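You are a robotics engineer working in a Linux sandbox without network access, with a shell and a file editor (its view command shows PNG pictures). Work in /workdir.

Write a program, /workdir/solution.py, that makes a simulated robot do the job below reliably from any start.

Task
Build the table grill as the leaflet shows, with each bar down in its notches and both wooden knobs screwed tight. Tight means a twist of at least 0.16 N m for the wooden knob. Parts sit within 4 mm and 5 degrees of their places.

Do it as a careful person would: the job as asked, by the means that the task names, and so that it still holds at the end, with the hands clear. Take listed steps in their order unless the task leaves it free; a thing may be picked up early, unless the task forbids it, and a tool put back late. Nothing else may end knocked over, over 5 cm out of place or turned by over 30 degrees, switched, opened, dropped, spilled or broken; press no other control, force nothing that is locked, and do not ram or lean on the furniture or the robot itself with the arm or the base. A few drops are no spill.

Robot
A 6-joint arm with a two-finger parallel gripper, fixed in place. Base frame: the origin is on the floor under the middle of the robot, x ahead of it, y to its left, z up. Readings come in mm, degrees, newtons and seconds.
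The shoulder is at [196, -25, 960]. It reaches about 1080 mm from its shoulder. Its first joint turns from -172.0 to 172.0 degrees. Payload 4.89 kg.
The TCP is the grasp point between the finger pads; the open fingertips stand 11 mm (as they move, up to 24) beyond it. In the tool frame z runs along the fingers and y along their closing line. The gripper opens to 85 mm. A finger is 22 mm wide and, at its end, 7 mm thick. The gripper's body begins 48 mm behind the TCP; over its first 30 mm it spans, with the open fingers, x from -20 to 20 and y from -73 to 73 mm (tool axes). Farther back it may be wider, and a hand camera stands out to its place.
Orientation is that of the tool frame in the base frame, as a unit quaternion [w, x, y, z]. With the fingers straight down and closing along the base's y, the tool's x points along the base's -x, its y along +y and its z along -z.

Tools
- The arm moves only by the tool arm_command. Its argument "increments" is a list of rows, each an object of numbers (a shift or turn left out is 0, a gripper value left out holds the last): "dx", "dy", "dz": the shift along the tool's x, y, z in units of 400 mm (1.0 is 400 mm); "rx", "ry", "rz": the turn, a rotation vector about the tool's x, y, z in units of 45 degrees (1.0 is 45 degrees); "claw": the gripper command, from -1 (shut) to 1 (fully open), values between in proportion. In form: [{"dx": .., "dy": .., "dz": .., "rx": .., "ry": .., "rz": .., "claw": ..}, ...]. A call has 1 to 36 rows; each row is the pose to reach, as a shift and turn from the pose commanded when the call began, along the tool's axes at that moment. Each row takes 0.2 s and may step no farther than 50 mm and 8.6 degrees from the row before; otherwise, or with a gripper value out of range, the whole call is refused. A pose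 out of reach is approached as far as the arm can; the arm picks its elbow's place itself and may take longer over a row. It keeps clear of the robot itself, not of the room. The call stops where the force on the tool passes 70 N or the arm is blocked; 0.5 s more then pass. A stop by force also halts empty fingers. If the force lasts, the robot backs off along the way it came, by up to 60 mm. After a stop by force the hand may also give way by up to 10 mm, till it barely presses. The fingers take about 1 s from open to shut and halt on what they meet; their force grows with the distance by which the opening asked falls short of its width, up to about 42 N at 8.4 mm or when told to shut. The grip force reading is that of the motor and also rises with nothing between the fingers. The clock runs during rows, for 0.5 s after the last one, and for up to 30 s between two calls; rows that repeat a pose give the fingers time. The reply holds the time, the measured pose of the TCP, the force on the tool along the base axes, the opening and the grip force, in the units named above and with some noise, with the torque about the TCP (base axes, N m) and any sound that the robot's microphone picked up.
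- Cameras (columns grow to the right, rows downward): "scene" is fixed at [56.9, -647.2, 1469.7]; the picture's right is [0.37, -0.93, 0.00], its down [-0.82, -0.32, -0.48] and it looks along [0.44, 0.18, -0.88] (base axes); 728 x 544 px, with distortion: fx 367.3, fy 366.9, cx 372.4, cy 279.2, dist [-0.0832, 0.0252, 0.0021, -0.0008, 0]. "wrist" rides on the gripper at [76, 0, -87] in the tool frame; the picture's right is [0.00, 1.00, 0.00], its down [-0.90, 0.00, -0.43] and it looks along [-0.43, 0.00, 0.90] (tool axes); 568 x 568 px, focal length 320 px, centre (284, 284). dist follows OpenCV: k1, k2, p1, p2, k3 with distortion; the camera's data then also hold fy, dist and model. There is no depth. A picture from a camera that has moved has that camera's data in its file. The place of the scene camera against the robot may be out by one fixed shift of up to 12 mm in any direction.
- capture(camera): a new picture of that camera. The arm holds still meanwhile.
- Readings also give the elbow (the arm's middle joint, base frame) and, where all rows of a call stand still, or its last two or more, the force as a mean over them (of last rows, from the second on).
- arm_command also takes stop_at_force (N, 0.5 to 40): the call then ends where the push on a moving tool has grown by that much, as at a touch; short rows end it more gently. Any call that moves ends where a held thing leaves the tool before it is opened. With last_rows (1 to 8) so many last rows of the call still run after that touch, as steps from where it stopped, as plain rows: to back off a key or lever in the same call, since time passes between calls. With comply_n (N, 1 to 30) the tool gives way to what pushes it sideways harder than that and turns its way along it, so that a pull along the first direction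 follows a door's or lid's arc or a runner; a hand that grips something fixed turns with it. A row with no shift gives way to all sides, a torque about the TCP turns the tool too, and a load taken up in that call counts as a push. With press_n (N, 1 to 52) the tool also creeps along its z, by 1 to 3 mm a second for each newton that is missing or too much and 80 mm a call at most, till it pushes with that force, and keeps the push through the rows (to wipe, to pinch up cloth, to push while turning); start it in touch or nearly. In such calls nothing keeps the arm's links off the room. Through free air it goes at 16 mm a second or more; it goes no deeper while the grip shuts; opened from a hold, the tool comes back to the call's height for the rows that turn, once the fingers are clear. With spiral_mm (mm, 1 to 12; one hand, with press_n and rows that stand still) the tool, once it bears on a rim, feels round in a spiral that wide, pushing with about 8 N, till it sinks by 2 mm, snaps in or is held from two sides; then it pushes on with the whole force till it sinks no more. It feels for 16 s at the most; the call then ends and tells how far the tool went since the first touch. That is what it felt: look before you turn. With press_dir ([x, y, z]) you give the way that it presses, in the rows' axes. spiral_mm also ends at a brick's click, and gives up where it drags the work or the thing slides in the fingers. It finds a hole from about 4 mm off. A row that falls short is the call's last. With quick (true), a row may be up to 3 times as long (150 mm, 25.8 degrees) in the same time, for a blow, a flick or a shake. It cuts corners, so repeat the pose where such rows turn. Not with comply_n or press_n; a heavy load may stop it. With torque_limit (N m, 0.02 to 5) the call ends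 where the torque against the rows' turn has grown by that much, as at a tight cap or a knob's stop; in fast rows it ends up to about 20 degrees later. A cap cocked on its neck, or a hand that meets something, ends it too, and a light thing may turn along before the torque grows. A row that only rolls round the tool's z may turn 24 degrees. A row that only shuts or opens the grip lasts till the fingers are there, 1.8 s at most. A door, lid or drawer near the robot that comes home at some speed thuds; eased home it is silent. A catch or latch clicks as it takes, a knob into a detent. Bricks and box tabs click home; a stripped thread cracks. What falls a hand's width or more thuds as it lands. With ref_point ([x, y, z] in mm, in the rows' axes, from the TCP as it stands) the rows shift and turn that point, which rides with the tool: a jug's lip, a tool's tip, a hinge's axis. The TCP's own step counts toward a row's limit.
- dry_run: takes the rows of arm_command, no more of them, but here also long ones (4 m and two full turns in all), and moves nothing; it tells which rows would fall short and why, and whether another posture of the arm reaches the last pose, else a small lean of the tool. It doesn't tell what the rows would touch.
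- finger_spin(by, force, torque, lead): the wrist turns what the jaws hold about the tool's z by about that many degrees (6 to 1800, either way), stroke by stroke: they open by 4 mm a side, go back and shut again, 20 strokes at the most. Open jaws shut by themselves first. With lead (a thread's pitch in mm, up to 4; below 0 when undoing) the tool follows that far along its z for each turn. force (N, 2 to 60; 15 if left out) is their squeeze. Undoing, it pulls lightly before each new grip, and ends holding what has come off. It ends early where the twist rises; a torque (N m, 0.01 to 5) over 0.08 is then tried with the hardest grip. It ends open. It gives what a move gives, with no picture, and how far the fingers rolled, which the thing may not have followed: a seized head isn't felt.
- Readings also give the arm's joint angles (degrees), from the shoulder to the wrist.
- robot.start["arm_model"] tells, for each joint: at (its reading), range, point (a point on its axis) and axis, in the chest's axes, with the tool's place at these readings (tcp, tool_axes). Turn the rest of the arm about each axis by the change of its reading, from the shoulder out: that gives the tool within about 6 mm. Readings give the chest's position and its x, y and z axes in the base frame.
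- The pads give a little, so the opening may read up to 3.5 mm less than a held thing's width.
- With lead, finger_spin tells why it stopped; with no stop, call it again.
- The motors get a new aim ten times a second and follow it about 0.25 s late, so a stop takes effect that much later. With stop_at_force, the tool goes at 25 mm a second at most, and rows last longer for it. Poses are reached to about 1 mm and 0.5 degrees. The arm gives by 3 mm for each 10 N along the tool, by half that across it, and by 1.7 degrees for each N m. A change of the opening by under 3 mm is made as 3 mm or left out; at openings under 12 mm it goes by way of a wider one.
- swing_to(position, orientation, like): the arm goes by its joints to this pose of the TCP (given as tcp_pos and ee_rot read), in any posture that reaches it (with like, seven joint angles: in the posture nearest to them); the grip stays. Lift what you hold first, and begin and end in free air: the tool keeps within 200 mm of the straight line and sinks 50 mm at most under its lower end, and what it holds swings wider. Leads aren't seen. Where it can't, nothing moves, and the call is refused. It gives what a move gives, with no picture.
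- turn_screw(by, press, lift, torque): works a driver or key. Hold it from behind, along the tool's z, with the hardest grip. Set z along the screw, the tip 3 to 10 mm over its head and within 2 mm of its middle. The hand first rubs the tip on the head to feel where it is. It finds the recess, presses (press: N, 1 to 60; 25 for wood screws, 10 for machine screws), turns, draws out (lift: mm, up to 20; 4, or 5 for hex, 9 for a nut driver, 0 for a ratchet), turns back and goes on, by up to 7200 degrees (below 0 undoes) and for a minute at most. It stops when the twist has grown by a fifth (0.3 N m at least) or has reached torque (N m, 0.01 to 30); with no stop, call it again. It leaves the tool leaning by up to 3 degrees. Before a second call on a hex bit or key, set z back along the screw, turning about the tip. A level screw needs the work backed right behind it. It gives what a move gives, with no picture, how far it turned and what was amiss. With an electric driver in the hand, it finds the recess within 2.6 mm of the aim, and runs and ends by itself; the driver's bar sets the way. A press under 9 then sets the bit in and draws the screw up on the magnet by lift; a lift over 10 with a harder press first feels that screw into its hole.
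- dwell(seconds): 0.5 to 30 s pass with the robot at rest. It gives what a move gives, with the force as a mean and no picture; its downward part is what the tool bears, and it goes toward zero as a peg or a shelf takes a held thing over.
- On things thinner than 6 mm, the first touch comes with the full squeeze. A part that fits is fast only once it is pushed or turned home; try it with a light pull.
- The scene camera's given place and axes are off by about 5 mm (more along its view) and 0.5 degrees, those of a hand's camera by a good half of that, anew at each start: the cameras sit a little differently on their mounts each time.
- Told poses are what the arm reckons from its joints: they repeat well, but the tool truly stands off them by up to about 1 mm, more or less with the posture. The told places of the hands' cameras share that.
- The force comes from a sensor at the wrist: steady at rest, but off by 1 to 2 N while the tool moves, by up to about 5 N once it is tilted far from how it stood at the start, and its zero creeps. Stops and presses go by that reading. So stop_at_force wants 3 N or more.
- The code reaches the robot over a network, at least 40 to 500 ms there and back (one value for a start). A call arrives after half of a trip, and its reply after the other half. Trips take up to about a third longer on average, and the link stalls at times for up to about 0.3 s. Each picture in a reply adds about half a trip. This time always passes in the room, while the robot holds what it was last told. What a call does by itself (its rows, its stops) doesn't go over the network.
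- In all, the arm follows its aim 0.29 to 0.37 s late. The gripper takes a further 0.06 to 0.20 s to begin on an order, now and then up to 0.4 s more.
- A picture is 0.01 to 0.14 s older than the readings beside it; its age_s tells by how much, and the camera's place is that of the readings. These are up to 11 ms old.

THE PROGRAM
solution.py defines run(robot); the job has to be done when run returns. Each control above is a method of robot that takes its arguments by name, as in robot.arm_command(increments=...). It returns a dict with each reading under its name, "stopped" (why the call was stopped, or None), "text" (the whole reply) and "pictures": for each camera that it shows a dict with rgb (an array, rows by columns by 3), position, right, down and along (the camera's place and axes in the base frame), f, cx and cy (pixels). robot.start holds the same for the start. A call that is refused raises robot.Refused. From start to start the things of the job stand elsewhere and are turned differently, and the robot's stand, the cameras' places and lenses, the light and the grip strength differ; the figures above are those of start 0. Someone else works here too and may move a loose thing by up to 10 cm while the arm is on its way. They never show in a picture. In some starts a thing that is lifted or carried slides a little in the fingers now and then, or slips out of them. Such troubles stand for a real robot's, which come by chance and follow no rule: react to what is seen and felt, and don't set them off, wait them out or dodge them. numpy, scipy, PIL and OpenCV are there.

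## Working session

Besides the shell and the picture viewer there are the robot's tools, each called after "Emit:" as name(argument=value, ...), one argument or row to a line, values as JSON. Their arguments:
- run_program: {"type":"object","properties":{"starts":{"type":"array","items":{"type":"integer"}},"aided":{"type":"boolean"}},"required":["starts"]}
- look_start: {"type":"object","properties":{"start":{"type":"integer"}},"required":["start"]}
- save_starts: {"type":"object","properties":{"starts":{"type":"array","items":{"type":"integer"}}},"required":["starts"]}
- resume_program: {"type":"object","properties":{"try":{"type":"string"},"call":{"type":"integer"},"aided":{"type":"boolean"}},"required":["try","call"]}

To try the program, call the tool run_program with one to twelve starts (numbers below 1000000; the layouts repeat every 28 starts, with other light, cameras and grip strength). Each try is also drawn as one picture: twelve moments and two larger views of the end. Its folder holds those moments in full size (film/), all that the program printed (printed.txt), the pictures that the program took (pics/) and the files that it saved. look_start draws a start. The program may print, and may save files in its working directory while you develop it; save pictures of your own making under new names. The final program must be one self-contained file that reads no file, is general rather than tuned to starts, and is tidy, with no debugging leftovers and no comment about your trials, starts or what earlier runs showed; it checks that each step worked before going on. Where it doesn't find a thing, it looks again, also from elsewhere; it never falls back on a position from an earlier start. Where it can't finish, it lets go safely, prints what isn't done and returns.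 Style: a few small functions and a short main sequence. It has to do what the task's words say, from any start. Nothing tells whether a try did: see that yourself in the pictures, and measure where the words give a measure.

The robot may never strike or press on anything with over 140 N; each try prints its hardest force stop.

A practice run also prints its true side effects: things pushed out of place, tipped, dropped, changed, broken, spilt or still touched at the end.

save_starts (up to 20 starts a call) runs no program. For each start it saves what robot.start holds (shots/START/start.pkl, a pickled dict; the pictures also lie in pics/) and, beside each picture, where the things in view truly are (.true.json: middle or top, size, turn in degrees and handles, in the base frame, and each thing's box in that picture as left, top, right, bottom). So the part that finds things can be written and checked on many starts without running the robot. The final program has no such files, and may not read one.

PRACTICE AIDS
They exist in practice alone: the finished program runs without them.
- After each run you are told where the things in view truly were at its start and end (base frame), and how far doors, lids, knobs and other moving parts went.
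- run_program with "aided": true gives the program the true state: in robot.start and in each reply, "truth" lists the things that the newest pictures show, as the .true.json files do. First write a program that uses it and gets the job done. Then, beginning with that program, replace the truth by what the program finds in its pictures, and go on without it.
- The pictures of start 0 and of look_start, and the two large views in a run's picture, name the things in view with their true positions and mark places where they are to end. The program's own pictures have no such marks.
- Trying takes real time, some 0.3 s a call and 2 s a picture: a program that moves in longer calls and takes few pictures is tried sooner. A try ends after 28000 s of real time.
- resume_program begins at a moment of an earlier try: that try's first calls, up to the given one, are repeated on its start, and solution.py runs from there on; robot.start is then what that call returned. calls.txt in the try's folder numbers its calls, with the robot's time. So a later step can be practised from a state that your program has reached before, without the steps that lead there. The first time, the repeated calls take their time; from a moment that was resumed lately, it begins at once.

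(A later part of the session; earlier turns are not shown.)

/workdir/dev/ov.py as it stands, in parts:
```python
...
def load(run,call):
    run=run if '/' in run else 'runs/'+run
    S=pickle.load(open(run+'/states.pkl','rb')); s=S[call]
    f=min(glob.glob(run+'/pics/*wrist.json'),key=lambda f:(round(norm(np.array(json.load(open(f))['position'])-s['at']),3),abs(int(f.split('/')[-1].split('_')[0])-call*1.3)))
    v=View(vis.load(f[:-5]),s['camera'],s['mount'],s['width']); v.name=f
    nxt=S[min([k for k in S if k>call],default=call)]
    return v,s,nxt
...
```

Emit:
run_program(
  starts=[0,16,26,1,12,14],
  aided=true,
)

```text
start 0: the program ran to its end; ended at 1074 s after 361 calls; force stops 0; side effects: none; picture: runs/025_start0/film.png
truly, at the start (base frame, mm): grill firebox middle [802.0, -349.0, 793.0], turned -122.0 degrees; ash pan middle [959.0, -25.0, 759.0], turned -107.0 degrees; coal grate middle [1116.0, -149.0, 760.0], turned 52.0 degrees; notched comb middle [638.0, -214.0, 781.0], turned -142.0 degrees; notched comb middle [662.0, -244.0, 781.0], turned -142.0 degrees; grill bar middle [654.0, -610.0, 791.0], turned -135.0 degrees; grill bar middle [627.0, -637.0, 791.0], turned -135.0 degrees; grill bar middle [601.0, -664.0, 791.0], turned -135.0 degrees; grill bar middle [574.0, -691.0, 791.0], turned -135.0 degrees; grill bar middle [547.0, -718.0, 791.0], turned -135.0 degrees; grill bar middle [520.0, -745.0, 791.0], turned -135.0 degrees; drip cup middle [506.0, -425.0, 765.0], turned -46.0 degrees; fat gutter middle [399.0, -425.0, 759.0], turned -139.0 degrees; wooden knob middle [501.0, -311.0, 766.0], turned 128.0 degrees; wooden knob middle [417.0, -604.0, 766.0], turned -41.0 degrees
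truly, at the end (base frame, mm): grill firebox middle [801.0, -349.0, 793.0], turned -123.0 degrees; ash pan middle [821.0, -363.0, 791.0], turned -123.0 degrees; coal grate middle [820.0, -363.0, 813.0], turned 57.0 degrees; notched comb middle [863.0, -390.0, 839.0], turned 57.0 degrees; notched comb middle [779.0, -336.0, 834.0], turned 57.0 degrees; grill bar middle [872.0, -283.0, 853.0], turned -123.0 degrees; grill bar middle [851.0, -314.0, 853.0], turned -123.0 degrees; grill bar middle [830.0, -346.0, 853.0], turned -123.0 degrees; grill bar middle [810.0, -378.0, 853.0], turned -123.0 degrees; grill bar middle [790.0, -411.0, 853.0], turned -123.0 degrees; grill bar middle [768.0, -442.0, 853.0], turned -123.0 degrees; drip cup middle [740.0, -310.0, 793.0], turned -20.0 degrees; fat gutter middle [740.0, -310.0, 827.0], turned -123.0 degrees; wooden knob middle [908.0, -230.0, 839.0], turned 145.0 degrees; wooden knob middle [735.0, -495.0, 839.0], turned -135.0 degrees; comb stand middle [650.0, -229.0, 758.0], turned -142.0 degrees
The grill is built.

start 16: the program ran to its end; ended at 1017 s after 275 calls; force stops 0; side effects: none; picture: runs/025_start16/film.png
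truly, at the start (base frame, mm): grill firebox middle [930.0, 167.0, 793.0], turned -85.0 degrees; ash pan middle [741.0, 457.0, 759.0], turned -90.0 degrees; coal grate middle [960.0, 488.0, 760.0], turned 25.0 degrees; notched comb middle [735.0, 158.0, 781.0], turned -76.0 degrees; notched comb middle [771.0, 167.0, 781.0], turned -76.0 degrees; grill bar middle [908.0, -82.0, 791.0], turned -92.0 degrees; grill bar middle [907.0, -120.0, 791.0], turned -92.0 degrees; grill bar middle [906.0, -158.0, 791.0], turned -92.0 degrees; grill bar middle [905.0, -196.0, 791.0], turned -92.0 degrees; grill bar middle [904.0, -234.0, 791.0], turned -92.0 degrees; grill bar middle [903.0, -272.0, 791.0], turned -92.0 degrees; drip cup middle [675.0, -125.0, 765.0], turned -34.0 degrees; fat gutter middle [1003.0, -403.0, 759.0], turned -3.0 degrees; wooden knob middle [709.0, -55.0, 766.0], turned -152.0 degrees; wooden knob middle [713.0, -241.0, 766.0], turned -135.0 degrees
truly, at the end (base frame, mm): grill firebox middle [882.0, 166.0, 793.0], turned -78.0 degrees; ash pan middle [906.0, 172.0, 791.0], turned -77.0 degrees; coal grate middle [907.0, 172.0, 813.0], turned 103.0 degrees; notched comb middle [857.0, 160.0, 834.0], turned -78.0 degrees; notched comb middle [771.0, 167.0, 781.0], turned -76.0 degrees; grill bar middle [908.0, -82.0, 791.0], turned -92.0 degrees; grill bar middle [907.0, -120.0, 791.0], turned -92.0 degrees; grill bar middle [906.0, -158.0, 791.0], turned -92.0 degrees; grill bar middle [905.0, -196.0, 791.0], turned -92.0 degrees; grill bar middle [904.0, -234.0, 791.0], turned -92.0 degrees; grill bar middle [903.0, -272.0, 791.0], turned -92.0 degrees; drip cup middle [811.0, 150.0, 793.0], turned 2.0 degrees; fat gutter middle [811.0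, 159.0, 833.0], turned -78.0 degrees; wooden knob middle [872.0, 326.0, 839.0], turned 110.0 degrees; wooden knob middle [940.0, 17.0, 839.0], turned -158.0 degrees; comb stand middle [753.0, 162.0, 758.0], turned -76.0 degrees
Setback: the knob has moved
Setback: the hand met something above the comb
Setback: the hand met something above the comb
Setback: no comb could be found and grasped
Setback: no comb could be found and grasped
Setback: no comb could be found and grasped
Setback: no comb could be found and grasped
Setback: no comb could be found and grasped
Setback: no comb could be found and grasped
Not built in: comb, bar, bar, bar, bar, bar, bar

start 26: the program ran to its end; ended at 1270 s after 415 calls; force stops 0; side effects: none; picture: runs/025_start26/film.png
truly, at the start (base frame, mm): grill firebox middle [912.0, 174.0, 793.0], turned 91.0 degrees; ash pan middle [676.0, 412.0, 759.0], turned 76.0 degrees; coal grate middle [913.0, 549.0, 760.0], turned 145.0 degrees; notched comb middle [653.0, 115.0, 781.0], turned -74.0 degrees; notched comb middle [689.0, 125.0, 781.0], turned -74.0 degrees; grill bar middle [839.0, -100.0, 791.0], turned -79.0 degrees; grill bar middle [846.0, -138.0, 791.0], turned -79.0 degrees; grill bar middle [854.0, -175.0, 791.0], turned -79.0 degrees; grill bar middle [861.0, -212.0, 791.0], turned -79.0 degrees; grill bar middle [868.0, -250.0, 791.0], turned -79.0 degrees; grill bar middle [875.0, -287.0, 791.0], turned -79.0 degrees; drip cup middle [696.0, -140.0, 765.0], turned 106.0 degrees; fat gutter middle [615.0, -208.0, 759.0], turned -90.0 degrees; wooden knob middle [769.0, 18.0, 766.0], turned -81.0 degrees; wooden knob middle [690.0, -261.0, 766.0], turned 21.0 degrees; bar rack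 middle [857.0, -194.0, 775.0], turned -79.0 degrees
truly, at the end (base frame, mm): grill firebox middle [981.0, 241.0, 793.0], turned 116.0 degrees; ash pan middle [960.0, 229.0, 791.0], turned 116.0 degrees; coal grate middle [960.0, 233.0, 813.0], turned 116.0 degrees; notched comb middle [839.0, 79.0, 752.0], turned 94.0 degrees; notched comb middle [858.0, 50.0, 756.0], turned 120.0 degrees; grill bar middle [839.0, -101.0, 791.0], turned -79.0 degrees; grill bar middle [846.0, -138.0, 791.0], turned -79.0 degrees; grill bar middle [853.0, -175.0, 791.0], turned -79.0 degrees; grill bar middle [860.0, -213.0, 791.0], turned -79.0 degrees; grill bar middle [868.0, -250.0, 791.0], turned -79.0 degrees; grill bar middle [875.0, -287.0, 791.0], turned -79.0 degrees; drip cup middle [1047.0, 274.0, 793.0], turned 170.0 degrees; fat gutter middle [1047.0, 272.0, 827.0], turned -64.0 degrees; wooden knob middle [1028.0, 88.0, 839.0], turned -93.0 degrees; wooden knob middle [890.0, 373.0, 839.0], turned 179.0 degrees
Setback: the ash pan didn't come up
Setback: the ash pan didn't come up
Setback: the coal grate has moved
Setback: the arm was stopped on its way
Setback: the hand met something above the comb
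Setback: the arm was stopped on its way
Setback: no comb could be found and grasped
Setback: no comb could be found and grasped
Setback: no comb could be found and grasped
Not built in: comb, comb, bar, bar, bar, bar, bar, bar

start 1: the program ran to its end; ended at 744 s after 183 calls; force stops 0; side effects: none; picture: runs/025_start1/film.png
truly, at the start (base frame, mm): grill firebox middle [877.0, 42.0, 793.0], turned 84.0 degrees; ash pan middle [736.0, 490.0, 759.0], turned 63.0 degrees; coal grate middle [1000.0, 471.0, 760.0], turned -143.0 degrees; notched comb middle [652.0, 114.0, 781.0], turned -88.0 degrees; notched comb middle [690.0, 115.0, 781.0], turned -88.0 degrees; grill bar middle [880.0, -195.0, 791.0], turned -93.0 degrees; grill bar middle [878.0, -233.0, 791.0], turned -93.0 degrees; grill bar middle [876.0, -271.0, 791.0], turned -93.0 degrees; grill bar middle [874.0, -309.0, 791.0], turned -93.0 degrees; grill bar middle [872.0, -347.0, 791.0], turned -93.0 degrees; grill bar middle [870.0, -385.0, 791.0], turned -93.0 degrees; drip cup middle [741.0, -229.0, 765.0], turned -104.0 degrees; fat gutter middle [659.0, -217.0, 759.0], turned 88.0 degrees; wooden knob middle [796.0, -458.0, 766.0], turned -7.0 degrees; wooden knob middle [713.0, -394.0, 766.0], turned -172.0 degrees; comb stand middle [671.0, 114.0, 758.0], turned -88.0 degrees
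truly, at the end (base frame, mm): grill firebox middle [875.0, 38.0, 793.0], turned 84.0 degrees; ash pan middle [849.0, 38.0, 791.0], turned 84.0 degrees; coal grate middle [851.0, 39.0, 813.0], turned -96.0 degrees; notched comb middle [652.0, 114.0, 781.0], turned -88.0 degrees; notched comb middle [690.0, 115.0, 781.0], turned -88.0 degrees; grill bar middle [880.0, -195.0, 791.0], turned -93.0 degrees; grill bar middle [878.0, -233.0, 791.0], turned -93.0 degrees; grill bar middle [876.0, -271.0, 791.0], turned -93.0 degrees; grill bar middle [874.0, -309.0, 791.0], turned -93.0 degrees; grill bar middle [872.0, -347.0, 791.0], turned -93.0 degrees; grill bar middle [870.0, -385.0, 791.0], turned -93.0 degrees; drip cup middle [947.0, 30.0, 793.0], turned -96.0 degrees; fat gutter middle [660.0, -217.0, 759.0], turned 88.0 degrees; wooden knob middle [835.0, -117.0, 839.0], turned -146.0 degrees; bar rack middle [875.0, -290.0, 775.0], turned -93.0 degrees; comb stand middle [671.0, 114.0, 758.0], turned -88.0 degrees
Setback: the gutter didn't come up
Setback: no gutter could be found and grasped
Setback: no gutter could be found and grasped
Setback: no gutter could be found and grasped
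Setback: no gutter could be found and grasped
Setback: no gutter could be found and grasped
Not built in: gutter, comb, comb, bar, bar, bar, bar, bar, bar

start 12: the program ran to its end; ended at 1011 s after 332 calls; force stops 0; side effects: none; picture: runs/025_start12/film.png
truly, at the start (base frame, mm): grill firebox middle [715.0, 209.0, 793.0], turned -87.0 degrees; ash pan middle [603.0, 598.0, 759.0], turned 102.0 degrees; coal grate middle [864.0, 537.0, 760.0], turned 157.0 degrees; notched comb middle [522.0, 154.0, 781.0], turned -87.0 degrees; notched comb middle [560.0, 155.0, 781.0], turned -87.0 degrees; grill bar middle [840.0, -72.0, 791.0], turned -94.0 degrees; grill bar middle [837.0, -110.0, 791.0], turned -94.0 degrees; grill bar middle [834.0, -148.0, 791.0], turned -94.0 degrees; grill bar middle [831.0, -186.0, 791.0], turned -94.0 degrees; grill bar middle [829.0, -224.0, 791.0], turned -94.0 degrees; grill bar middle [826.0, -262.0, 791.0], turned -94.0 degrees; drip cup middle [863.0, 119.0, 765.0], turned 139.0 degrees; fat gutter middle [527.0, -126.0, 759.0], turned -83.0 degrees; wooden knob middle [683.0, -105.0, 766.0], turned -37.0 degrees; wooden knob middle [654.0, -226.0, 766.0], turned -126.0 degrees; comb stand middle [541.0, 154.0, 758.0], turned -87.0 degrees
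truly, at the end (base frame, mm): grill firebox middle [714.0, 211.0, 793.0], turned -87.0 degrees; ash pan middle [738.0, 213.0, 791.0], turned 93.0 degrees; coal grate middle [737.0, 213.0, 813.0], turned 93.0 degrees; notched comb middle [788.0, 215.0, 839.0], turned 93.0 degrees; notched comb middle [689.0, 210.0, 834.0], turned 93.0 degrees; grill bar middle [734.0, 307.0, 853.0], turned -87.0 degrees; grill bar middle [736.0, 269.0, 853.0], turned -87.0 degrees; grill bar middle [737.0, 231.0, 853.0], turned -87.0 degrees; grill bar middle [740.0, 193.0, 853.0], turned -87.0 degrees; grill bar middle [742.0, 155.0, 853.0], turned -87.0 degrees; grill bar middle [743.0, 117.0, 853.0], turned -87.0 degrees; drip cup middle [642.0, 206.0, 793.0], turned 147.0 degrees; fat gutter middle [643.0, 206.0, 827.0], turned 93.0 degrees; wooden knob middle [731.0, 370.0, 839.0], turned 110.0 degrees; wooden knob middle [747.0, 54.0, 839.0], turned -128.0 degrees; comb stand middle [541.0, 154.0, 758.0], turned -87.0 degrees
The grill is built.

start 14: the program ran to its end; ended at 1310 s after 450 calls; force stops 0; side effects: none; picture: runs/025_start14/film.png
truly, at the start (base frame, mm): grill firebox middle [887.0, 190.0, 793.0], turned -80.0 degrees; ash pan middle [732.0, 504.0, 759.0], turned -77.0 degrees; coal grate middle [974.0, 528.0, 760.0], turned -14.0 degrees; notched comb middle [660.0, 186.0, 781.0], turned -104.0 degrees; notched comb middle [696.0, 176.0, 781.0], turned -104.0 degrees; grill bar middle [869.0, -99.0, 791.0], turned -90.0 degrees; grill bar middle [870.0, -137.0, 791.0], turned -90.0 degrees; grill bar middle [870.0, -175.0, 791.0], turned -90.0 degrees; grill bar middle [870.0, -213.0, 791.0], turned -90.0 degrees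; grill bar middle [870.0, -251.0, 791.0], turned -90.0 degrees; grill bar middle [870.0, -289.0, 791.0], turned -90.0 degrees; drip cup middle [701.0, -34.0, 765.0], turned -123.0 degrees; fat gutter middle [636.0, -230.0, 759.0], turned -99.0 degrees; wooden knob middle [705.0, -181.0, 766.0], turned 69.0 degrees; wooden knob middle [711.0, -288.0, 766.0], turned 166.0 degrees; comb stand middle [678.0, 181.0, 758.0], turned -104.0 degrees
truly, at the end (base frame, mm): grill firebox middle [879.0, 189.0, 793.0], turned -80.0 degrees; ash pan middle [903.0, 193.0, 791.0], turned -80.0 degrees; coal grate middle [903.0, 193.0, 813.0], turned -80.0 degrees; notched comb middle [622.0, 194.0, 752.0], turned -105.0 degrees; notched comb middle [855.0, 184.0, 834.0], turned 100.0 degrees; grill bar middle [869.0, -99.0, 791.0], turned -90.0 degrees; grill bar middle [870.0, -137.0, 791.0], turned -90.0 degrees; grill bar middle [870.0, -175.0, 791.0], turned -90.0 degrees; grill bar middle [870.0, -213.0, 791.0], turned -90.0 degrees; grill bar middle [870.0, -251.0, 791.0], turned -90.0 degrees; grill bar middle [870.0, -289.0, 791.0], turned -90.0 degrees; drip cup middle [808.0, 175.0, 793.0], turned -103.0 degrees; fat gutter middle [808.0, 176.0, 827.0], turned -80.0 degrees; wooden knob middle [875.0, 349.0, 839.0], turned 146.0 degrees; wooden knob middle [931.0, 37.0, 839.0], turned -161.0 degrees; comb stand middle [680.0, 180.0, 758.0], turned -105.0 degrees
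Setback: the comb didn't go into its seat
Setback: no comb could be found and grasped
Setback: no comb could be found and grasped
Setback: no comb could be found and grasped
Setback: no comb could be found and grasped
Setback: no comb could be found and grasped
Not built in: comb, bar, bar, bar, bar, bar, bar
```

```bash
cd /workdir; cat > dev/br.sh <<'E'
for d in runs/$1_start*; do echo "== $d"; grep -vE '^[0-9]+ [a-z]+: (SP\[[^]]*\] )?(z[0-9.]+ )?(Mz-0\.[23][0-9]? )?$' $d/brief.txt | grep -v '^ *$' | cut -c1-${2:-230}; done
E
sh dev/br.sh 025
```

```text
== runs/025_start0
SURVEY 
28 knob: DETOUR SETDOWN z15.3 
42 knob: TUM65 z73.8 Mz-0.27 
79 knob: SP[-1.2,0.1,-0.1] z75.1 Mz-0.14 
132 grate: DETOUR SETDOWN z0.1 
146 grate: TUM82 z52.7 
END 361 t1074 cpu85
== runs/025_start1
SURVEY 
96 pan: T(2,0,2;-0) z33.1 
154 gutter: [163 in row 5: the held thing left the too 659,-219,860] !!163 the gutter didn't come up 
163 gutter: TUM82 DETOUR !!170 no gutter could be found and grasped 
170 gutter: DETOUR !!173 no gutter could be found and grasped 
173 gutter: DETOUR !!176 no gutter could be found and grasped 
176 gutter: DETOUR !!179 no gutter could be found and grasped 
179 gutter: DETOUR !!182 no gutter could be found and grasped 
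END 183 t744 cpu66
== runs/025_start12
SURVEY 
274 bar: H78/85(0,1,-2,0,1,0) z91.6 
END 332 t1011 cpu75
== runs/025_start14
SURVEY 
28 knob: DRAG SLID60/79(-3,-1,1,0,-3,0) SP[-1.3,-2.9,-1.4] z73.9 Mz-0.29 
126 grate: DETOUR SETDOWN z1.3 
140 grate: TUM81 T(1,0,9;-0) SLID34/81(0,-1,8,0,0,0) z52.5 
221 comb: T(1,-2,6;-0) H66/73(1,0,6,0,0,0) SP[-0.7,-0.1,-10.1] T(0,-2,6;0) SP[-1.2,0.8,-10.5] T(0,-2,6;0) SP[-1.1,0.3,-0.6] !!246 the comb didn't go into its seat 
246 comb: SETDOWN z21.2 TUM23 unseen SURVEY {'comb': 1} SURVEY {'comb': 1} !!295 no comb could be found and grasped 
295 comb: SURVEY {'comb': 1} SURVEY {'comb': 1} !!332 no comb could be found and grasped 
332 comb: SURVEY TUM5 unseen SURVEY {'comb': 1} !!375 no comb could be found and grasped 
375 comb: SURVEY {'comb': 1} SURVEY {'comb': 1} !!412 no comb could be found and grasped 
412 comb: SURVEY {'comb': 1} SURVEY {'comb': 1} !!449 no comb could be found and grasped 
END 450 t1310 cpu112
== runs/025_start16
SURVEY 
28 knob: DRAG !!46 the knob has moved 
46 knob: TUM4 H80/88(-1,1,1,0,-3,0) SP[-0.6,-0.5,-7.7] z74.4 Mz-0.23 
137 grate: DETOUR SETDOWN z0.6 
151 grate: TUM81 z53.3 
174 cup: T(0,1,4;1) SLID52/82(-1,1,3,0,-2,-1) z28.3 
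193 gutter: T(2,0,6;3) SLID30/80(-3,0,9,0,3,0) z69.8 V63/70(2,4,0,1,-6,0) 
212 comb: !!219 the hand met something above the comb 
219 comb: TUM62 !!230 the hand met something above the comb 
230 comb: TUM63 DETOUR SP[-1.6,-2.3,-1.5] z57.3 
256 comb: DETOUR !!259 no comb could be found and grasped 
259 comb: DETOUR !!262 no comb could be found and grasped 
262 comb: DETOUR !!265 no comb could be found and grasped 
265 comb: DETOUR !!268 no comb could be found and grasped 
268 comb: DETOUR !!271 no comb could be found and grasped 
271 comb: DETOUR !!274 no comb could be found and grasped 
END 275 t1017 cpu106
== runs/025_start26
SURVEY 
28 knob: DRAG DETOUR SETDOWN z15.8 
53 knob: TUM66 T(3,0,0;5) SP[1.3,3.0,-8.0] z77.1 Mz-0.31 
125 pan: [134 in row 5: the held thing left the too 677,410,856] !!134 the ash pan didn't come up 
134 pan: TUM84 [147 in row 6: the held thing left the too 677,409,865] !!147 the ash pan didn't come up 
147 pan: TUM84 H79/89(1,-1,-1,0,0,0) z31.3 
170 grate: !!176 the coal grate has moved 
176 grate: TUM31 z53.1 
199 cup: H56/64(0,-1,2,0,-2,0) SP[0.8,1.4,-0.1] z28.6 
219 gutter: T(2,-2,1;1) SLID67/80(1,-1,6,0,-4,0) z64.9 
238 comb: [248 in row 15: the held thing left the to 775,142,949] !!248 the arm was stopped on its way 
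248 comb: TUM13 unseen TUM53 !!265 the hand met something above the comb 
265 comb: TUM14 unseen TUM54 [285 in row 26: the held thing left the to 912,137,946] !!285 the arm was stopped on its way 
285 comb: TUM13 unseen TUM3 unseen SURVEY {'comb': 2} SURVEY {'comb': 2} !!334 no comb could be found and grasped 
334 comb: SURVEY {'comb': 2} SURVEY {'comb': 2} !!371 no comb could be found and grasped 
371 comb: SURVEY {'comb': 1} TUM5 unseen SURVEY {'comb': 2} !!414 no comb could be found and grasped 
END 415 t1270 cpu139
```

```bash
cd /workdir; awk '$1>=212 && $1<=259' runs/025_start16/log.txt | grep -v "build_in\|inspect\|put " | cut -c1-150 | head -42; echo; awk '$1>=154 && $1<=170' runs/025_start1/log.txt | grep "grasp\|tumb\|detour\|w 2"| cut -c1-150
```

```text
212  836   fit firebox 2 4 0.72 [ 0.2 -0.1 -0.1  0.   0.   0.2]  true[ -1.8  -0.8 -13.2] tilt0
212  836   fit gutter 2 0.7 0.63 [ 0.8  1.2 -0.3  0.1 -0.7  0. ]  true[-3.9  6.6  5.1] tilt3
212  836   fit gutter 2 4.5 0.70 [ 1.8  3.7  0.2  1.5 -5.5 -0.5]  true[-4.9  4.   4.6] tilt3
215  841   fit comb 1 6 0.66 [-0.4 -0.  -0.   0.  -0.   0.1]  true[-2.1 -0.5 -1.3] tilt0
215  841 sight comb True true[-2.1 -0.5 -1.3] tilt0 cpu0
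215  841   grasp 25 w4 lean 0 slant 0 q6 81
215  841 take comb  
218  850   fit comb 1 4 0.75 [-0.6  2.1 -0.4 -0.   0.  -0. ]  true[-1.5 -2.6 -0.9] tilt0
218  850   fit comb 2 4 0.70 [ 0.  -0.1  0.  -0.  -0.  -0. ]  true[-2.1 -0.5 -1.3] tilt0
219  854     arm_co stop_a=5 [764.2 204.8 828.2] F [ 0.2 -0.4  0.6] Mz 0.02 w 13.6 row 14: the force on the tool
219  854 !! MISHAP take the hand met something above the comb
222  861   fit comb 1 6 0.65 [ 0.1 -0.3 -0.  -0.  -0.   0. ]  true[-2.2 -0.2 -1.3] tilt0
226  872 find comb true[-1.9 -0.4 -1.3] tilt0 cpu2
226  872   fit comb 3 2 0.62 [ 0.1  0.   0.1 -0.1 -0.3 -0. ]  true[-2.  -0.4 -1.4] tilt0
226  872 tumbled 0.62 true[-2.  -0.4 -1.4] tilt0 mine 1 cpu3
226  872 sight comb True true[-2.  -0.4 -1.4] tilt0 cpu5
226  872   grasp 15 w4 lean 0 slant 0 q6 79
226  872 take comb  
229  888   fit comb 1 4 0.77 [ 0.6 -2.2 -0.2  0.   0.   0. ]  true[-2.6  1.8 -1.3] tilt0
229  888   fit comb 4 4 0.65 [ 0.   0.  -0.1  0.   0.   0. ]  true[-2.  -0.5 -1.4] tilt0
230  892     arm_co stop_a=5 [773.4 167.3 827.1] F [-0.2  0.9  1.4] Mz 0.0 w 13.6 row 14: the force on the tool
230  892 !! MISHAP take the hand met something above the comb
233  899   fit comb 1 6 0.66 [-0.1  0.1 -0.   0.  -0.  -0. ]  true[-1.9 -0.5 -1.4] tilt0
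237  909 find comb true[-1.9 -0.4 -1.3] tilt0 cpu2
237  909   fit comb 3 2 0.63 [ 0.2  0.  -0.3 -0.  -0.1 -0. ]  true[-2.1 -0.5 -1. ] tilt0
237  909 tumbled 0.63 true[-2.1 -0.5 -0.8] tilt0 mine 1 cpu3
237  909 sight comb True true[-2.1 -0.5 -1. ] tilt0 cpu5
237  909 detour comb goals 30 found False cpu2
239  923   fit comb 1 6 0.63 [-0.2  0.1 -0.  -0.  -0.   0.1]  true[-1.4 -0.4 -1.3] tilt0
239  923 sight comb True true[-1.4 -0.4 -1.3] tilt0 cpu0
239  923   grasp 15 w4 lean 0 slant -0 q6 78
239  923 take comb  
242  932   fit comb 1 4 0.81 [ 0.6 -2.7 -0.3 -0.  -0.  -0. ]  true[-2.   2.3 -1. ] tilt0
242  932   fit comb 2 4 0.70 [-0. -0. -0. -0. -0. -0.]  true[-1.4 -0.3 -1.3] tilt0
243  937     arm_co stop_a=5 [736.8 157.9 821.6] F [-0.3  0.7  0.3] Mz 0.02 w 14.3 
244  938     arm_co [736.5 157.8 821.6] F [-1.5  0.2  0.3] Mz -0.01 w 3.8 
248  944   in hand true [-0.9 -1.1  0.7] 1
248  944   fit comb 1 0.5 0.68 [ 0.7  0.9  0.3 -0.1  0.3  0.1] hand true[-1.6 -2.1 -0.4] tilt1
248  944   fit comb 1 7 0.67 [ 1.1  0.7 -3.9 -0.5 -4.8  0.2] hand true[-1.9 -0.5 -4.7] tilt1
248  944   fit firebox 1 4 0.79 [-0.2  0.   0.1  0.  -0.  -0. ]  true[ -1.6  -0.8 -13.3] tilt0
249  950     arm_co stop_a=4 [859.2 160.5 878.9] F [-0.3 -0.7 -2.5] Mz 0.01 w 3.8 row 22: the force on the tool
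250  968     arm_co press_=6 spiral=4 [857.6 158.2 873. ] F [-1.2  2.3  3.5] Mz 0.41 w 4.5  ch: [-1.6, -2.3, -1.5]

157  679   grasp 8 w22 lean 0 slant 0 q6 59
161  691     arm_co stop_a=5 [ 659.9 -218.9  787.2] F [ 1.1 -0.3 -0.2] Mz -0.01 w 29.2 
162  692     arm_co [ 659.8 -218.9  787.3] F [ 0.8 -0.6  0.2] Mz 0.0 w 22.1 
170  710 tumbled 0.82 true[-5.3  2.   0.9] tilt0 mine 73 cpu3
170  710 detour gutter goals 24 found False cpu1
170  710 !! MISHAP build_in no gutter could be found and grasped
```

```bash
cd /workdir; awk '$1>=238 && $1<=296' runs/025_start26/log.txt | grep -v "build_in\|inspect\|put " | cut -c1-150 | head -40; python3 - <<'E'
import pickle
S=pickle.load(open('/workdir/runs/025_start26/states.pkl','rb')); last=None
for k in S:
    r=[(t['name'][-4:],t['centre'],t['yaw'],t['tilt']) for t in S[k]['truth'] if 'comb'==t['name'][-4:] or 'fire' in t['name']]
    if 230<k<300 and r!=last: print(k,r)
    last=r
E
```

```text
238  893   fit firebox 2 4 0.76 [ 0.3 -0.1  0.1  0.  -0.  -0. ]  true[ -0.8   1.4 -12.9] tilt0
238  893   fit gutter 2 0.7 0.88 [-0.1 -0.8  0.  -0.   0.7  0.3]  true[-0.7  0.6 -0.9] tilt0
238  893   fit gutter 2 4.5 0.88 [-0.1 -0.9  0.   0.   0.6  0.3]  true[-0.7  0.6 -0.9] tilt0
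241  897   fit comb 1 6 0.68 [-0.2 -0.4 -0.   0.  -0.   0.1]  true[-0.5  1.2 -0.8] tilt0
241  897 sight comb True true[-0.5  1.2 -0.8] tilt0 cpu0
241  897   grasp 15 w4 lean 0 slant 0 q6 73
241  897 take comb  
244  905   fit comb 1 4 0.81 [ 0.7 -2.  -0.3  0.  -0.  -0. ]  true[-1.2  3.2 -0.5] tilt0
244  905   fit comb 2 4 0.73 [ 0.1  0.  -0.2  0.  -0.   0. ]  true[-0.6  1.2 -0.6] tilt0
245  910     arm_co stop_a=5 [689.6 123.3 820.8] F [1.1 0.7 0.1] Mz -0.03 w 14.4 
246  911     arm_co [689.6 123.3 820.8] F [ 0.9  0.8 -0.1] Mz -0.03 w 4.0 
248  917     arm_co [775.2 141.5 949. ] F [ 0.7  0.5 -0.4] Mz -0.06 w 0.0 row 15: the held thing left t
251  921   fit comb 1 6 0.09 [-1.4 -6.1  0.   0.  -0.   0.7]  true[-21.8  13.6  48.4] tilt94
255  931 find comb  cpu2
255  931 tumbled 0.13 true[-38.2  -2.7  30.2] tilt94 mine 31 cpu2
255  931 sight comb False true[-32.2   8.6  46.4] tilt94 cpu4
257  939   fit comb 1 6 0.36 [-4.4 -1.7  0.   0.   0.   0.3]  true[1.1 2.3 0.2] tilt5
261  949 find comb  cpu1
261  949 tumbled 0.53 true[-0.8  1.6  0.1] tilt5 mine 6 cpu3
261  949 sight comb True true[-0.8  1.6  0.1] tilt5 cpu5
261  949   grasp 25 w4 lean 6 slant 6 q6 74
261  949 take comb  
264  963   fit comb 1 4 0.58 [-0.4  0.2 -0.2 -0.   0.  -0. ]  true[-0.5  1.4  0.3] tilt5
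264  963   fit comb 4 4 0.53 [-0.1 -0.   0.1  0.  -0.   0. ]  true[-0.7  1.7  0. ] tilt5
265  967     arm_co stop_a=5 [635.2 147.9 826.6] F [1.  1.2 0.2] Mz -0.09 w 13.6 row 13: the force on the tool
265  967 !! MISHAP take the hand met something above the comb
268  973   fit comb 1 6 0.13 [  6.4 -10.2   0.    0.   -0.   -4.1]  true[-39.6  18.7  46.4] tilt94
272  983 find comb  cpu2
272  983 tumbled 0.14 true[-23.1   3.1  31. ] tilt94 mine 32 cpu3
272  983 sight comb False true[-33.2   8.6  46.4] tilt94 cpu5
274  991   fit comb 1 6 0.34 [ 3.6  0.9  0.  -0.   0.   0.1]  true[-2.4  0.8 -0.9] tilt0
278 1001 find comb true[-0.9  1.2 -0.8] tilt0 cpu1
278 1001   fit comb 3 2 0.54 [ 0.1  0.1 -0.2  0.  -0.3 -0. ]  true[-1.   1.1 -0.6] tilt0
278 1001 tumbled 0.54 true[-1.   1.1 -0.6] tilt0 mine 1 cpu3
278 1001 sight comb True true[-1.   1.1 -0.6] tilt0 cpu5
278 1001   grasp 25 w4 lean 0 slant 0 q6 75
278 1001 take comb  
281 1015   fit comb 1 4 0.65 [-0.2  0.2 -0.5  0.  -0.   0.1]  true[-0.9  0.9 -0.1] tilt0
281 1015   fit comb 4 4 0.57 [-0.1 -0.   0.4  0.  -0.   0. ]  true[-0.9  1.2 -1. ] tilt0
282 1019     arm_co stop_a=5 [641.8 149.2 821. ] F [0.5 1.8 0.5] Mz -0.02 w 14.0 
251 [('ebox', [891.0, 179.0, 793.0], 83.0, 0), ('comb', [649.0, 114.0, 781.0], -74.0, 7), ('comb', [752.0, 149.0, 830.0], 15.0, 94)]
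253 [('ebox', [891.0, 179.0, 793.0], 83.0, 0), ('comb', [649.0, 114.0, 781.0], -74.0, 7), ('comb', [747.0, 149.0, 829.0], 16.0, 94)]
255 [('ebox', [891.0, 179.0, 793.0], 83.0, 0), ('comb', [650.0, 114.0, 782.0], -74.0, 5), ('comb', [743.0, 150.0, 828.0], 14.0, 94)]
268 [('ebox', [891.0, 179.0, 793.0], 83.0, 0), ('comb', [652.0, 114.0, 781.0], -74.0, 0), ('comb', [742.0, 150.0, 828.0], 15.0, 94)]
288 [('ebox', [981.0, 241.0, 793.0], 116.0, 0), ('comb', [839.0, 79.0, 752.0], 94.0, 90), ('comb', [858.0, 50.0, 756.0], 120.0, 90)]
```

```bash
cd /workdir && wc -l src/*.py && cat src/a_geom.py src/b_models.py src/c_arm.py
```

```text
   56 src/a_geom.py
  149 src/b_models.py
  103 src/c_arm.py
  198 src/d_vision.py
  129 src/e_plan.py
  220 src/f_bench.py
  236 src/g_hands.py
   33 src/z_main.py
 1124 total
"""Builds the table grill: knobs, ash pan, coal grate, drip cup, gutter, combs and bars.

Poses are 4x4 matrices in the base frame (mm). Parts are found by matching their models to the
wrist camera's pictures, and every step is checked the same way before the next one begins.
"""
from functools import lru_cache
from itertools import islice, product

import cv2
import numpy as np
from numpy.linalg import inv, norm
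from scipy.spatial import ConvexHull
from scipy.spatial.distance import cdist
from scipy.spatial.transform import Rotation


# ---------------------------------------------------------------- poses

def frame(xyz=(0, 0, 0), yaw=0, pitch=0, roll=0):
    T = np.eye(4)
    T[:3, :3] = Rotation.from_euler("ZYX", [yaw, pitch, roll], degrees=True).as_matrix()
    T[:3, 3] = xyz
    return T


def screw(v):
    """The pose of a shift (mm) and a rotation vector (degrees), given as six numbers."""
    T = np.eye(4)
    T[:3, :3] = Rotation.from_rotvec(v[3:], degrees=True).as_matrix()
    T[:3, 3] = v[:3]
    return T


def unscrew(T):
    return np.r_[T[:3, 3], Rotation.from_matrix(T[:3, :3]).as_rotvec(degrees=True)]


def apply(T, points):
    return np.asarray(points, float) @ T[:3, :3].T + T[:3, 3]


def raised(T, height):
    return frame((0, 0, height)) @ T


def tool(xyz, yaw=0, tilt=0):
    """A hand pointing down, leaning about its closing line (below 0: the camera side is up)."""
    return frame(xyz, yaw, 180 - tilt)


def line(A, B, mm=45, degrees=8):
    """Evenly spaced poses from A (left out) to B."""
    v = unscrew(inv(A) @ B)
    n = int(max(norm(v[:3]) / mm, norm(v[3:]) / degrees)) + 1
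    return [A @ screw(v * i / n) for i in range(1, n + 1)]


# ---------------------------------------------------------------- models

RANDOM = np.random.default_rng(0)


def block(xs, ys, zs):
    return np.array(list(product(xs, ys, zs)), float)


def plate(outline, ys):
    return np.array([(x, y, z) for x, z in outline for y in ys], float)


def rod(x, y, profile, sides=24):
    angles = np.arange(sides) * 2 * np.pi / sides
    return np.array([(x + r * np.cos(a), y + r * np.sin(a), z) for r, z in profile for a in angles])


def pot(y, inner, outer, foot, top):
    return [rod(0, y, [(outer, foot), (outer, top)]), rod(0, y, [(inner, top - 1), (inner, top + 0.3)])]


def mirrored(axis, *solids):
    return [*solids, *(solid * np.where(np.arange(3) == axis, -1, 1) for solid in solids)]


def across(solid):
    return solid[:, [1, 0, 2]]


def tray(length, width, wall, foot, top, flare=0):
    def side(out, half):
        return np.array([(out - d - t, s * (half - d), z) for d, z in ((flare, foot), (0, top))
                         for t in (0, wall) for s in (-1, 1)])
    floor = block((flare - length, length - flare), (flare - width, width - flare), (foot, foot + wall))
    return [floor, *mirrored(0, side(length, width)), *mirrored(1, across(side(width, length)))]


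class Shape:
    """A union of convex solids, with points along its edges, their directions and their two face normals."""

    def __init__(self, solids, spacing=3):
        self.solids = solids
        hulls = [ConvexHull(solid) for solid in solids]
        self.planes = [np.unique(hull.equations.round(5), axis=0) for hull in hulls]
        rows = []
        for hull in hulls:
            for i, j in ((i, j) for i, beside in enumerate(hull.neighbors) for j in beside if j > i):
                normals = hull.equations[[i, j], :3]
                if normals[0] @ normals[1] < 0.9999:
                    a, b = hull.points[np.intersect1d(hull.simplices[i], hull.simplices[j])]
                    n = int(max(norm(b - a) / spacing, norm(b - a) > 1.4))
                    rows += [[a + (b - a) * (k + 0.5) / n, (b - a) / norm(b - a), *normals] for k in range(n)]
        rows = np.array(rows)
        for one, other in ((2, 3), (3, 2)):
            inward = rows[:, one] * (rows[:, one] * rows[:, other]).sum(1)[:, None] - rows[:, other]
            rows = rows[self.distance(rows[:, 0] + 0.2 * (rows[:, one] + inward / norm(inward, axis=1)[:, None])) > 0]
        self.points, self.along, self.normals = rows[:, 0], rows[:, 1], rows[:, 2:]
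        self.rarity = ((self.along @ self.along.T) ** 8).mean(1) ** -0.5
        self.middle = (self.points.min(0) + self.points.max(0)) / 2
        faces = np.vstack([hull.points[hull.simplices] for hull in hulls])
        areas = norm(np.cross(faces[:, 1] - faces[:, 0], faces[:, 2] - faces[:, 0]), axis=1) / 2
        faces = np.repeat(faces, (areas / 150).astype(int), axis=0)
        self.skin = np.r_[self.points, (RANDOM.dirichlet([1, 1, 1], len(faces))[..., None] * faces).sum(1)]

    def distance(self, points):
        """How far at least each point lies outside the shape."""
        return np.min([(points @ p[:, :3].T + p[:, 3]).max(1) for p in self.planes], 0)

    def hides(self, points, eye, margin=-0.15):
        hidden = np.zeros(len(points), bool)
        for p in self.planes:
            a, b = points @ p[:, :3].T + p[:, 3] - margin, p[:, :3] @ eye + p[:, 3] - margin
            cut = a / (a - b + 1e-9)
            hidden |= np.where(a > 0, np.where(b < 0, cut, 9), 0).max(1) < np.where((b > 0) & (a <= 0), cut, 1).min(1)
        return hidden

    def outline(self, eye):
        """The indices of the points on contours and creases that show from eye."""
        facing = np.einsum("ij,ikj->ik", eye - self.points, self.normals) > 0
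        sharp = (self.normals[:, 0] * self.normals[:, 1]).sum(1) < 0.75
        shown = np.flatnonzero((facing[:, 0] != facing[:, 1]) | (facing[:, 0] & sharp))
        return shown[~self.hides(self.points[shown], eye)]


def firebox_solids():
    def wall(outline):
        return across(plate(outline, (115, 118)))
    end = [wall([(-70, 29), (-53, 29), (-53, 82), (-54.5, 86), (-70, 86)]),
           wall([(70, 29), (53, 29), (53, 82), (54.5, 86), (70, 86)]),
           wall([(-47, 29), (47, 29), (47, 82), (45.5, 86), (-45.5, 86), (-47, 82)]),
           block((115, 118), (-54, -46), (29, 69)), block((115, 118), (46, 54), (29, 74.4)),
           block((102, 117), (-67, 67), (45, 53)),
           block((117, 172), (-14, 14), (63, 66)), rod(157.8, 0, [(4, 65), (4, 82)], 16),
           block((100, 117), (-111, -69), (65, 68)), block((114.4, 117), (-111, -82), (65, 78)),
           block((100, 117), (-112.3, -109.4), (65, 78)), block((100, 117), (-84, -81.5), (65, 78))]
    return [block((-118, 118), (-70, 70), (29, 32)), *mirrored(1, block((-118, 118), (67, 70), (29, 86))),
            *mirrored(0, *end), *pot(-97.2, 18.8, 21.8, 25, 37)]


def grate_solids():
    bars = [block((-113, 113), (y - 2.75, y + 2.75), (0, 3.8)) for y in np.arange(-4, 5) * 15.53]
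    rails = [block(xs, (-64.9, 64.9), (0, 3.8)) for xs in ((-113, -106), (-4, 4), (106, 113))]
    return [*bars, *rails, block((-7.2, 7.2), (-19.5, 19.5), (1, 21.5))]


def comb_solids():
    keel = plate([(-111, 0), (111, 0), (114, 9), (114, 12), (-114, 12), (-114, 9)], (-2, 2))
    end = plate([(95, 11), (126, 11), (126, 37), (114, 51), (111.5, 51), (95, 36)], (-2, 2))
    tooth = plate([(-19, 11), (19, 11), (19, 36), (2.5, 51), (-2.5, 51), (-19, 36)], (-2, 2))
    return [keel, *mirrored(0, end), *(tooth + (x, 0, 0) for x in range(-76, 77, 38))]


def bar_solids():
    return mirrored(0, plate([(0, 6), (12.2, 16.6), (10.2, 17.4), (0, 8.8)], (-95, 95)),
                    block((10.2, 12.2), (-95, 95), (16.6, 23)))


def fingertip(width):
    return np.interp(width, [0, 20, 40, 60, 85], [23.8, 24.1, 22.4, 18.7, 10.7])


@lru_cache(None)
def hand(width):
    """The hand at this opening: fingers, palm, wrist and, last, the camera."""
    tip, gap, knuckle = fingertip(width), width / 2, 66 + width / 12
    pad = plate([(gap, tip), (gap + 7, tip), (gap + 8, tip - 38), (gap, tip - 38)], (-11, 11))
    back = plate([(gap + 7, tip - 6), (gap + 12, tip - 6), (gap + 14, tip - 9), (gap + 16, tip - 38), (gap + 7, tip - 38)], (-7.5, 7.5))
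    link = plate([(gap, tip - 38), (gap + 30, tip - 42), (knuckle, -66), (knuckle, -95), (6, -85), (6, -70)], (-18, 18))
    palm = plate([(-8, -48), (8, -48), (20, -55), (20, -80), (-20, -80), (-20, -55)], (-30, 30))
    return Shape([*mirrored(1, across(pad), across(back), across(link)), palm, rod(0, 0, [(38, -66), (44, -200)], 12),
                  block((-62, -30), (-15, 15), (-90, -125)), block((62, 105), (-18, 18), (-78, -125))], 6)


SHAPES = {
    "firebox": Shape(firebox_solids()),
    "knob": Shape([rod(0, 0, [(11, 0), (11, 18)]), rod(0, 0, [(11.2, 17.3), (16, 23.2), (16, 39.5), (12, 45)]),
                   rod(0, 0, [(4.6, -0.3), (4.6, 1)], 12)], 2),
    "ash pan": Shape([*tray(100, 64.5, 1.5, 0, 12, 2), block((-6, 6), (-23, 23), (1, 19))]),
    "coal grate": Shape(grate_solids(), 4),
    "drip cup": Shape(pot(0, 15.3, 18, 0, 31)),
    "gutter": Shape([*tray(113.5, 11, 2, 0, 19), rod(0, 0, [(4, 1), (4, 2.3)], 16)]),
    "comb": Shape(comb_solids()),
    "bar": Shape(bar_solids()),
    "leaflet": Shape([plate([(0, 0), (134, 265), (137, 265), (3, 0)], (-210, 210))], 6),
    "rack": Shape(mirrored(1, block((-126, 126), (46, 68), (0, 51))), 6),
    "stand": Shape([block((-75, 75), (-33, 33), (0, 17))], 6),
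}

# ---------------------------------------------------------------- arm

SHOULDER = np.array([60, 0, 960])
UPPER_ARM, FOREARM, SIDE, WRIST, TOOL = 425, 392, 134, 100, 242
FLIP = frame(pitch=180)


def bearing(T):
    return np.degrees(np.arctan2(T[1, 3], T[0, 3] - SHOULDER[0]))


def radius(T):
    return norm((T[:3, 3] - SHOULDER)[:2])


def outward(T, distance):
    """T, shifted away from the robot."""
    return frame(apply(frame(yaw=bearing(T)), (distance, 0, 0))) @ T


def links(q):
    """The frames of the forearm's start and end, of the wrist and of the TCP at joint angles q."""
    elbow = frame(SHOULDER, q[0], q[1]) @ frame((0, 0, UPPER_ARM), pitch=q[2])
    end = elbow @ frame((0, 0, FOREARM), pitch=-q[3])
    wrist = end @ frame((WRIST, SIDE, 0), roll=90 - q[4])
    return elbow, end, wrist, wrist @ frame((0, 0, -TOOL), -q[5]) @ FLIP


def joints(T, slack=0):
    """The joint angles that reach T with the elbow up, or None if they pass their safe ranges by over slack."""
    x, y, z = T[:3, 3] - TOOL * T[:3, 2] - SHOULDER
    out = np.sqrt(max(x * x + y * y - SIDE ** 2, 1))
    turn = np.degrees(np.arctan2(y, x) - np.arctan2(SIDE, out))
    pitch, roll, spin = Rotation.from_matrix((frame(yaw=-turn) @ T @ FLIP)[:3, :3]).as_euler("YXZ", degrees=True)
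    out, z = out - WRIST * np.cos(np.radians(pitch)), z + WRIST * np.sin(np.radians(pitch))
    bend = np.arccos(np.clip((out ** 2 + z ** 2 - UPPER_ARM ** 2 - FOREARM ** 2) / (2 * UPPER_ARM * FOREARM), -1, 1))
    lift = np.arctan2(out, z) - np.arctan2(FOREARM * np.sin(bend), UPPER_ARM + FOREARM * np.cos(bend))
    lift, bend = np.degrees([lift, bend])
    if min(bend - 13, 145 - bend, pitch + 90, 45 - pitch, 66 - abs(roll), 170 - abs(spin)) > -slack:
        return np.array([turn, lift, bend, lift + bend - pitch, 90 - roll, -spin])


def drawn_in(T):
    """T, moved towards the robot until the arm is no longer stretched."""
    while joints(T, 180)[2] < 13:
        T = outward(T, -5)
    return T


def swing(A, B):
    """Poses from A to B by way of the joints, which keeps them inside their ranges."""
    start, goal = joints(A, 180), joints(B, 180)
    n = 1
    while True:
        poses = [links(q)[-1] for q in np.linspace(start, goal, n + 1)]
        if all(len(line(P, Q)) == 1 for P, Q in zip(poses, poses[1:])):
            return poses[1:]
        n += 1 + n // 8


class Arm:
    """Keeps track of the commanded pose, from which the robot counts each call's rows."""

    def __init__(self, robot):
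        self.robot, self.width = robot, 85
        self.note(robot.start, 1)

    def note(self, reply, trust):
        w, x, y, z = reply["ee_rot"]
        self.reply, self.pose = reply, frame(reply["tcp_pos"])
        self.pose[:3, :3] = Rotation.from_quat([x, y, z, w]).as_matrix()
        self.aim = self.pose if trust == 1 else self.aim @ screw(trust * unscrew(inv(self.aim) @ self.pose))

    def follow(self, poses, width=None, **limits):
        """Moves through the poses; False if the move was cut short."""
        self.width = self.width if width is None else width
        poses = [*poses, poses[-1]]
        while poses:
            steps = [unscrew(inv(self.aim) @ T) for T in poses[:36]]
            steps = steps[:next((i for i, step in enumerate(steps) if norm(step[3:]) > 170), 36)]
            rows = [dict(zip(("dx", "dy", "dz", "rx", "ry", "rz"), (step / np.repeat([400, 45], 3)).tolist()),
                         claw=self.width / 42.5 - 1) for step in steps]
            reply = self.robot.arm_command(increments=rows, **limits)
            self.aim, poses = poses[len(rows) - 1], poses[len(rows):]
            if reply["stopped"] or "out of reach" in reply["text"]:
                self.note(reply, 1)
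                return False
            self.note(reply, 0 if limits or poses else 0.4)
        return True

    def move(self, T, width=None):
        return self.follow(line(self.aim, T), width)

    def feel(self, *poses, force=5):
        """Moves slowly through the poses, the last stretch more slowly still, or until the hand meets something."""
        poses = [self.aim, *poses]
        steps = [4] * (len(poses) - 2) + [1.5]
        return self.follow([T for A, B, mm in zip(poses, poses[1:], steps) for T in line(A, B, mm, 1)], stop_at_force=force)

    def grip(self, width):
        self.follow([self.aim], width)
        return self.reply["opening"]
```

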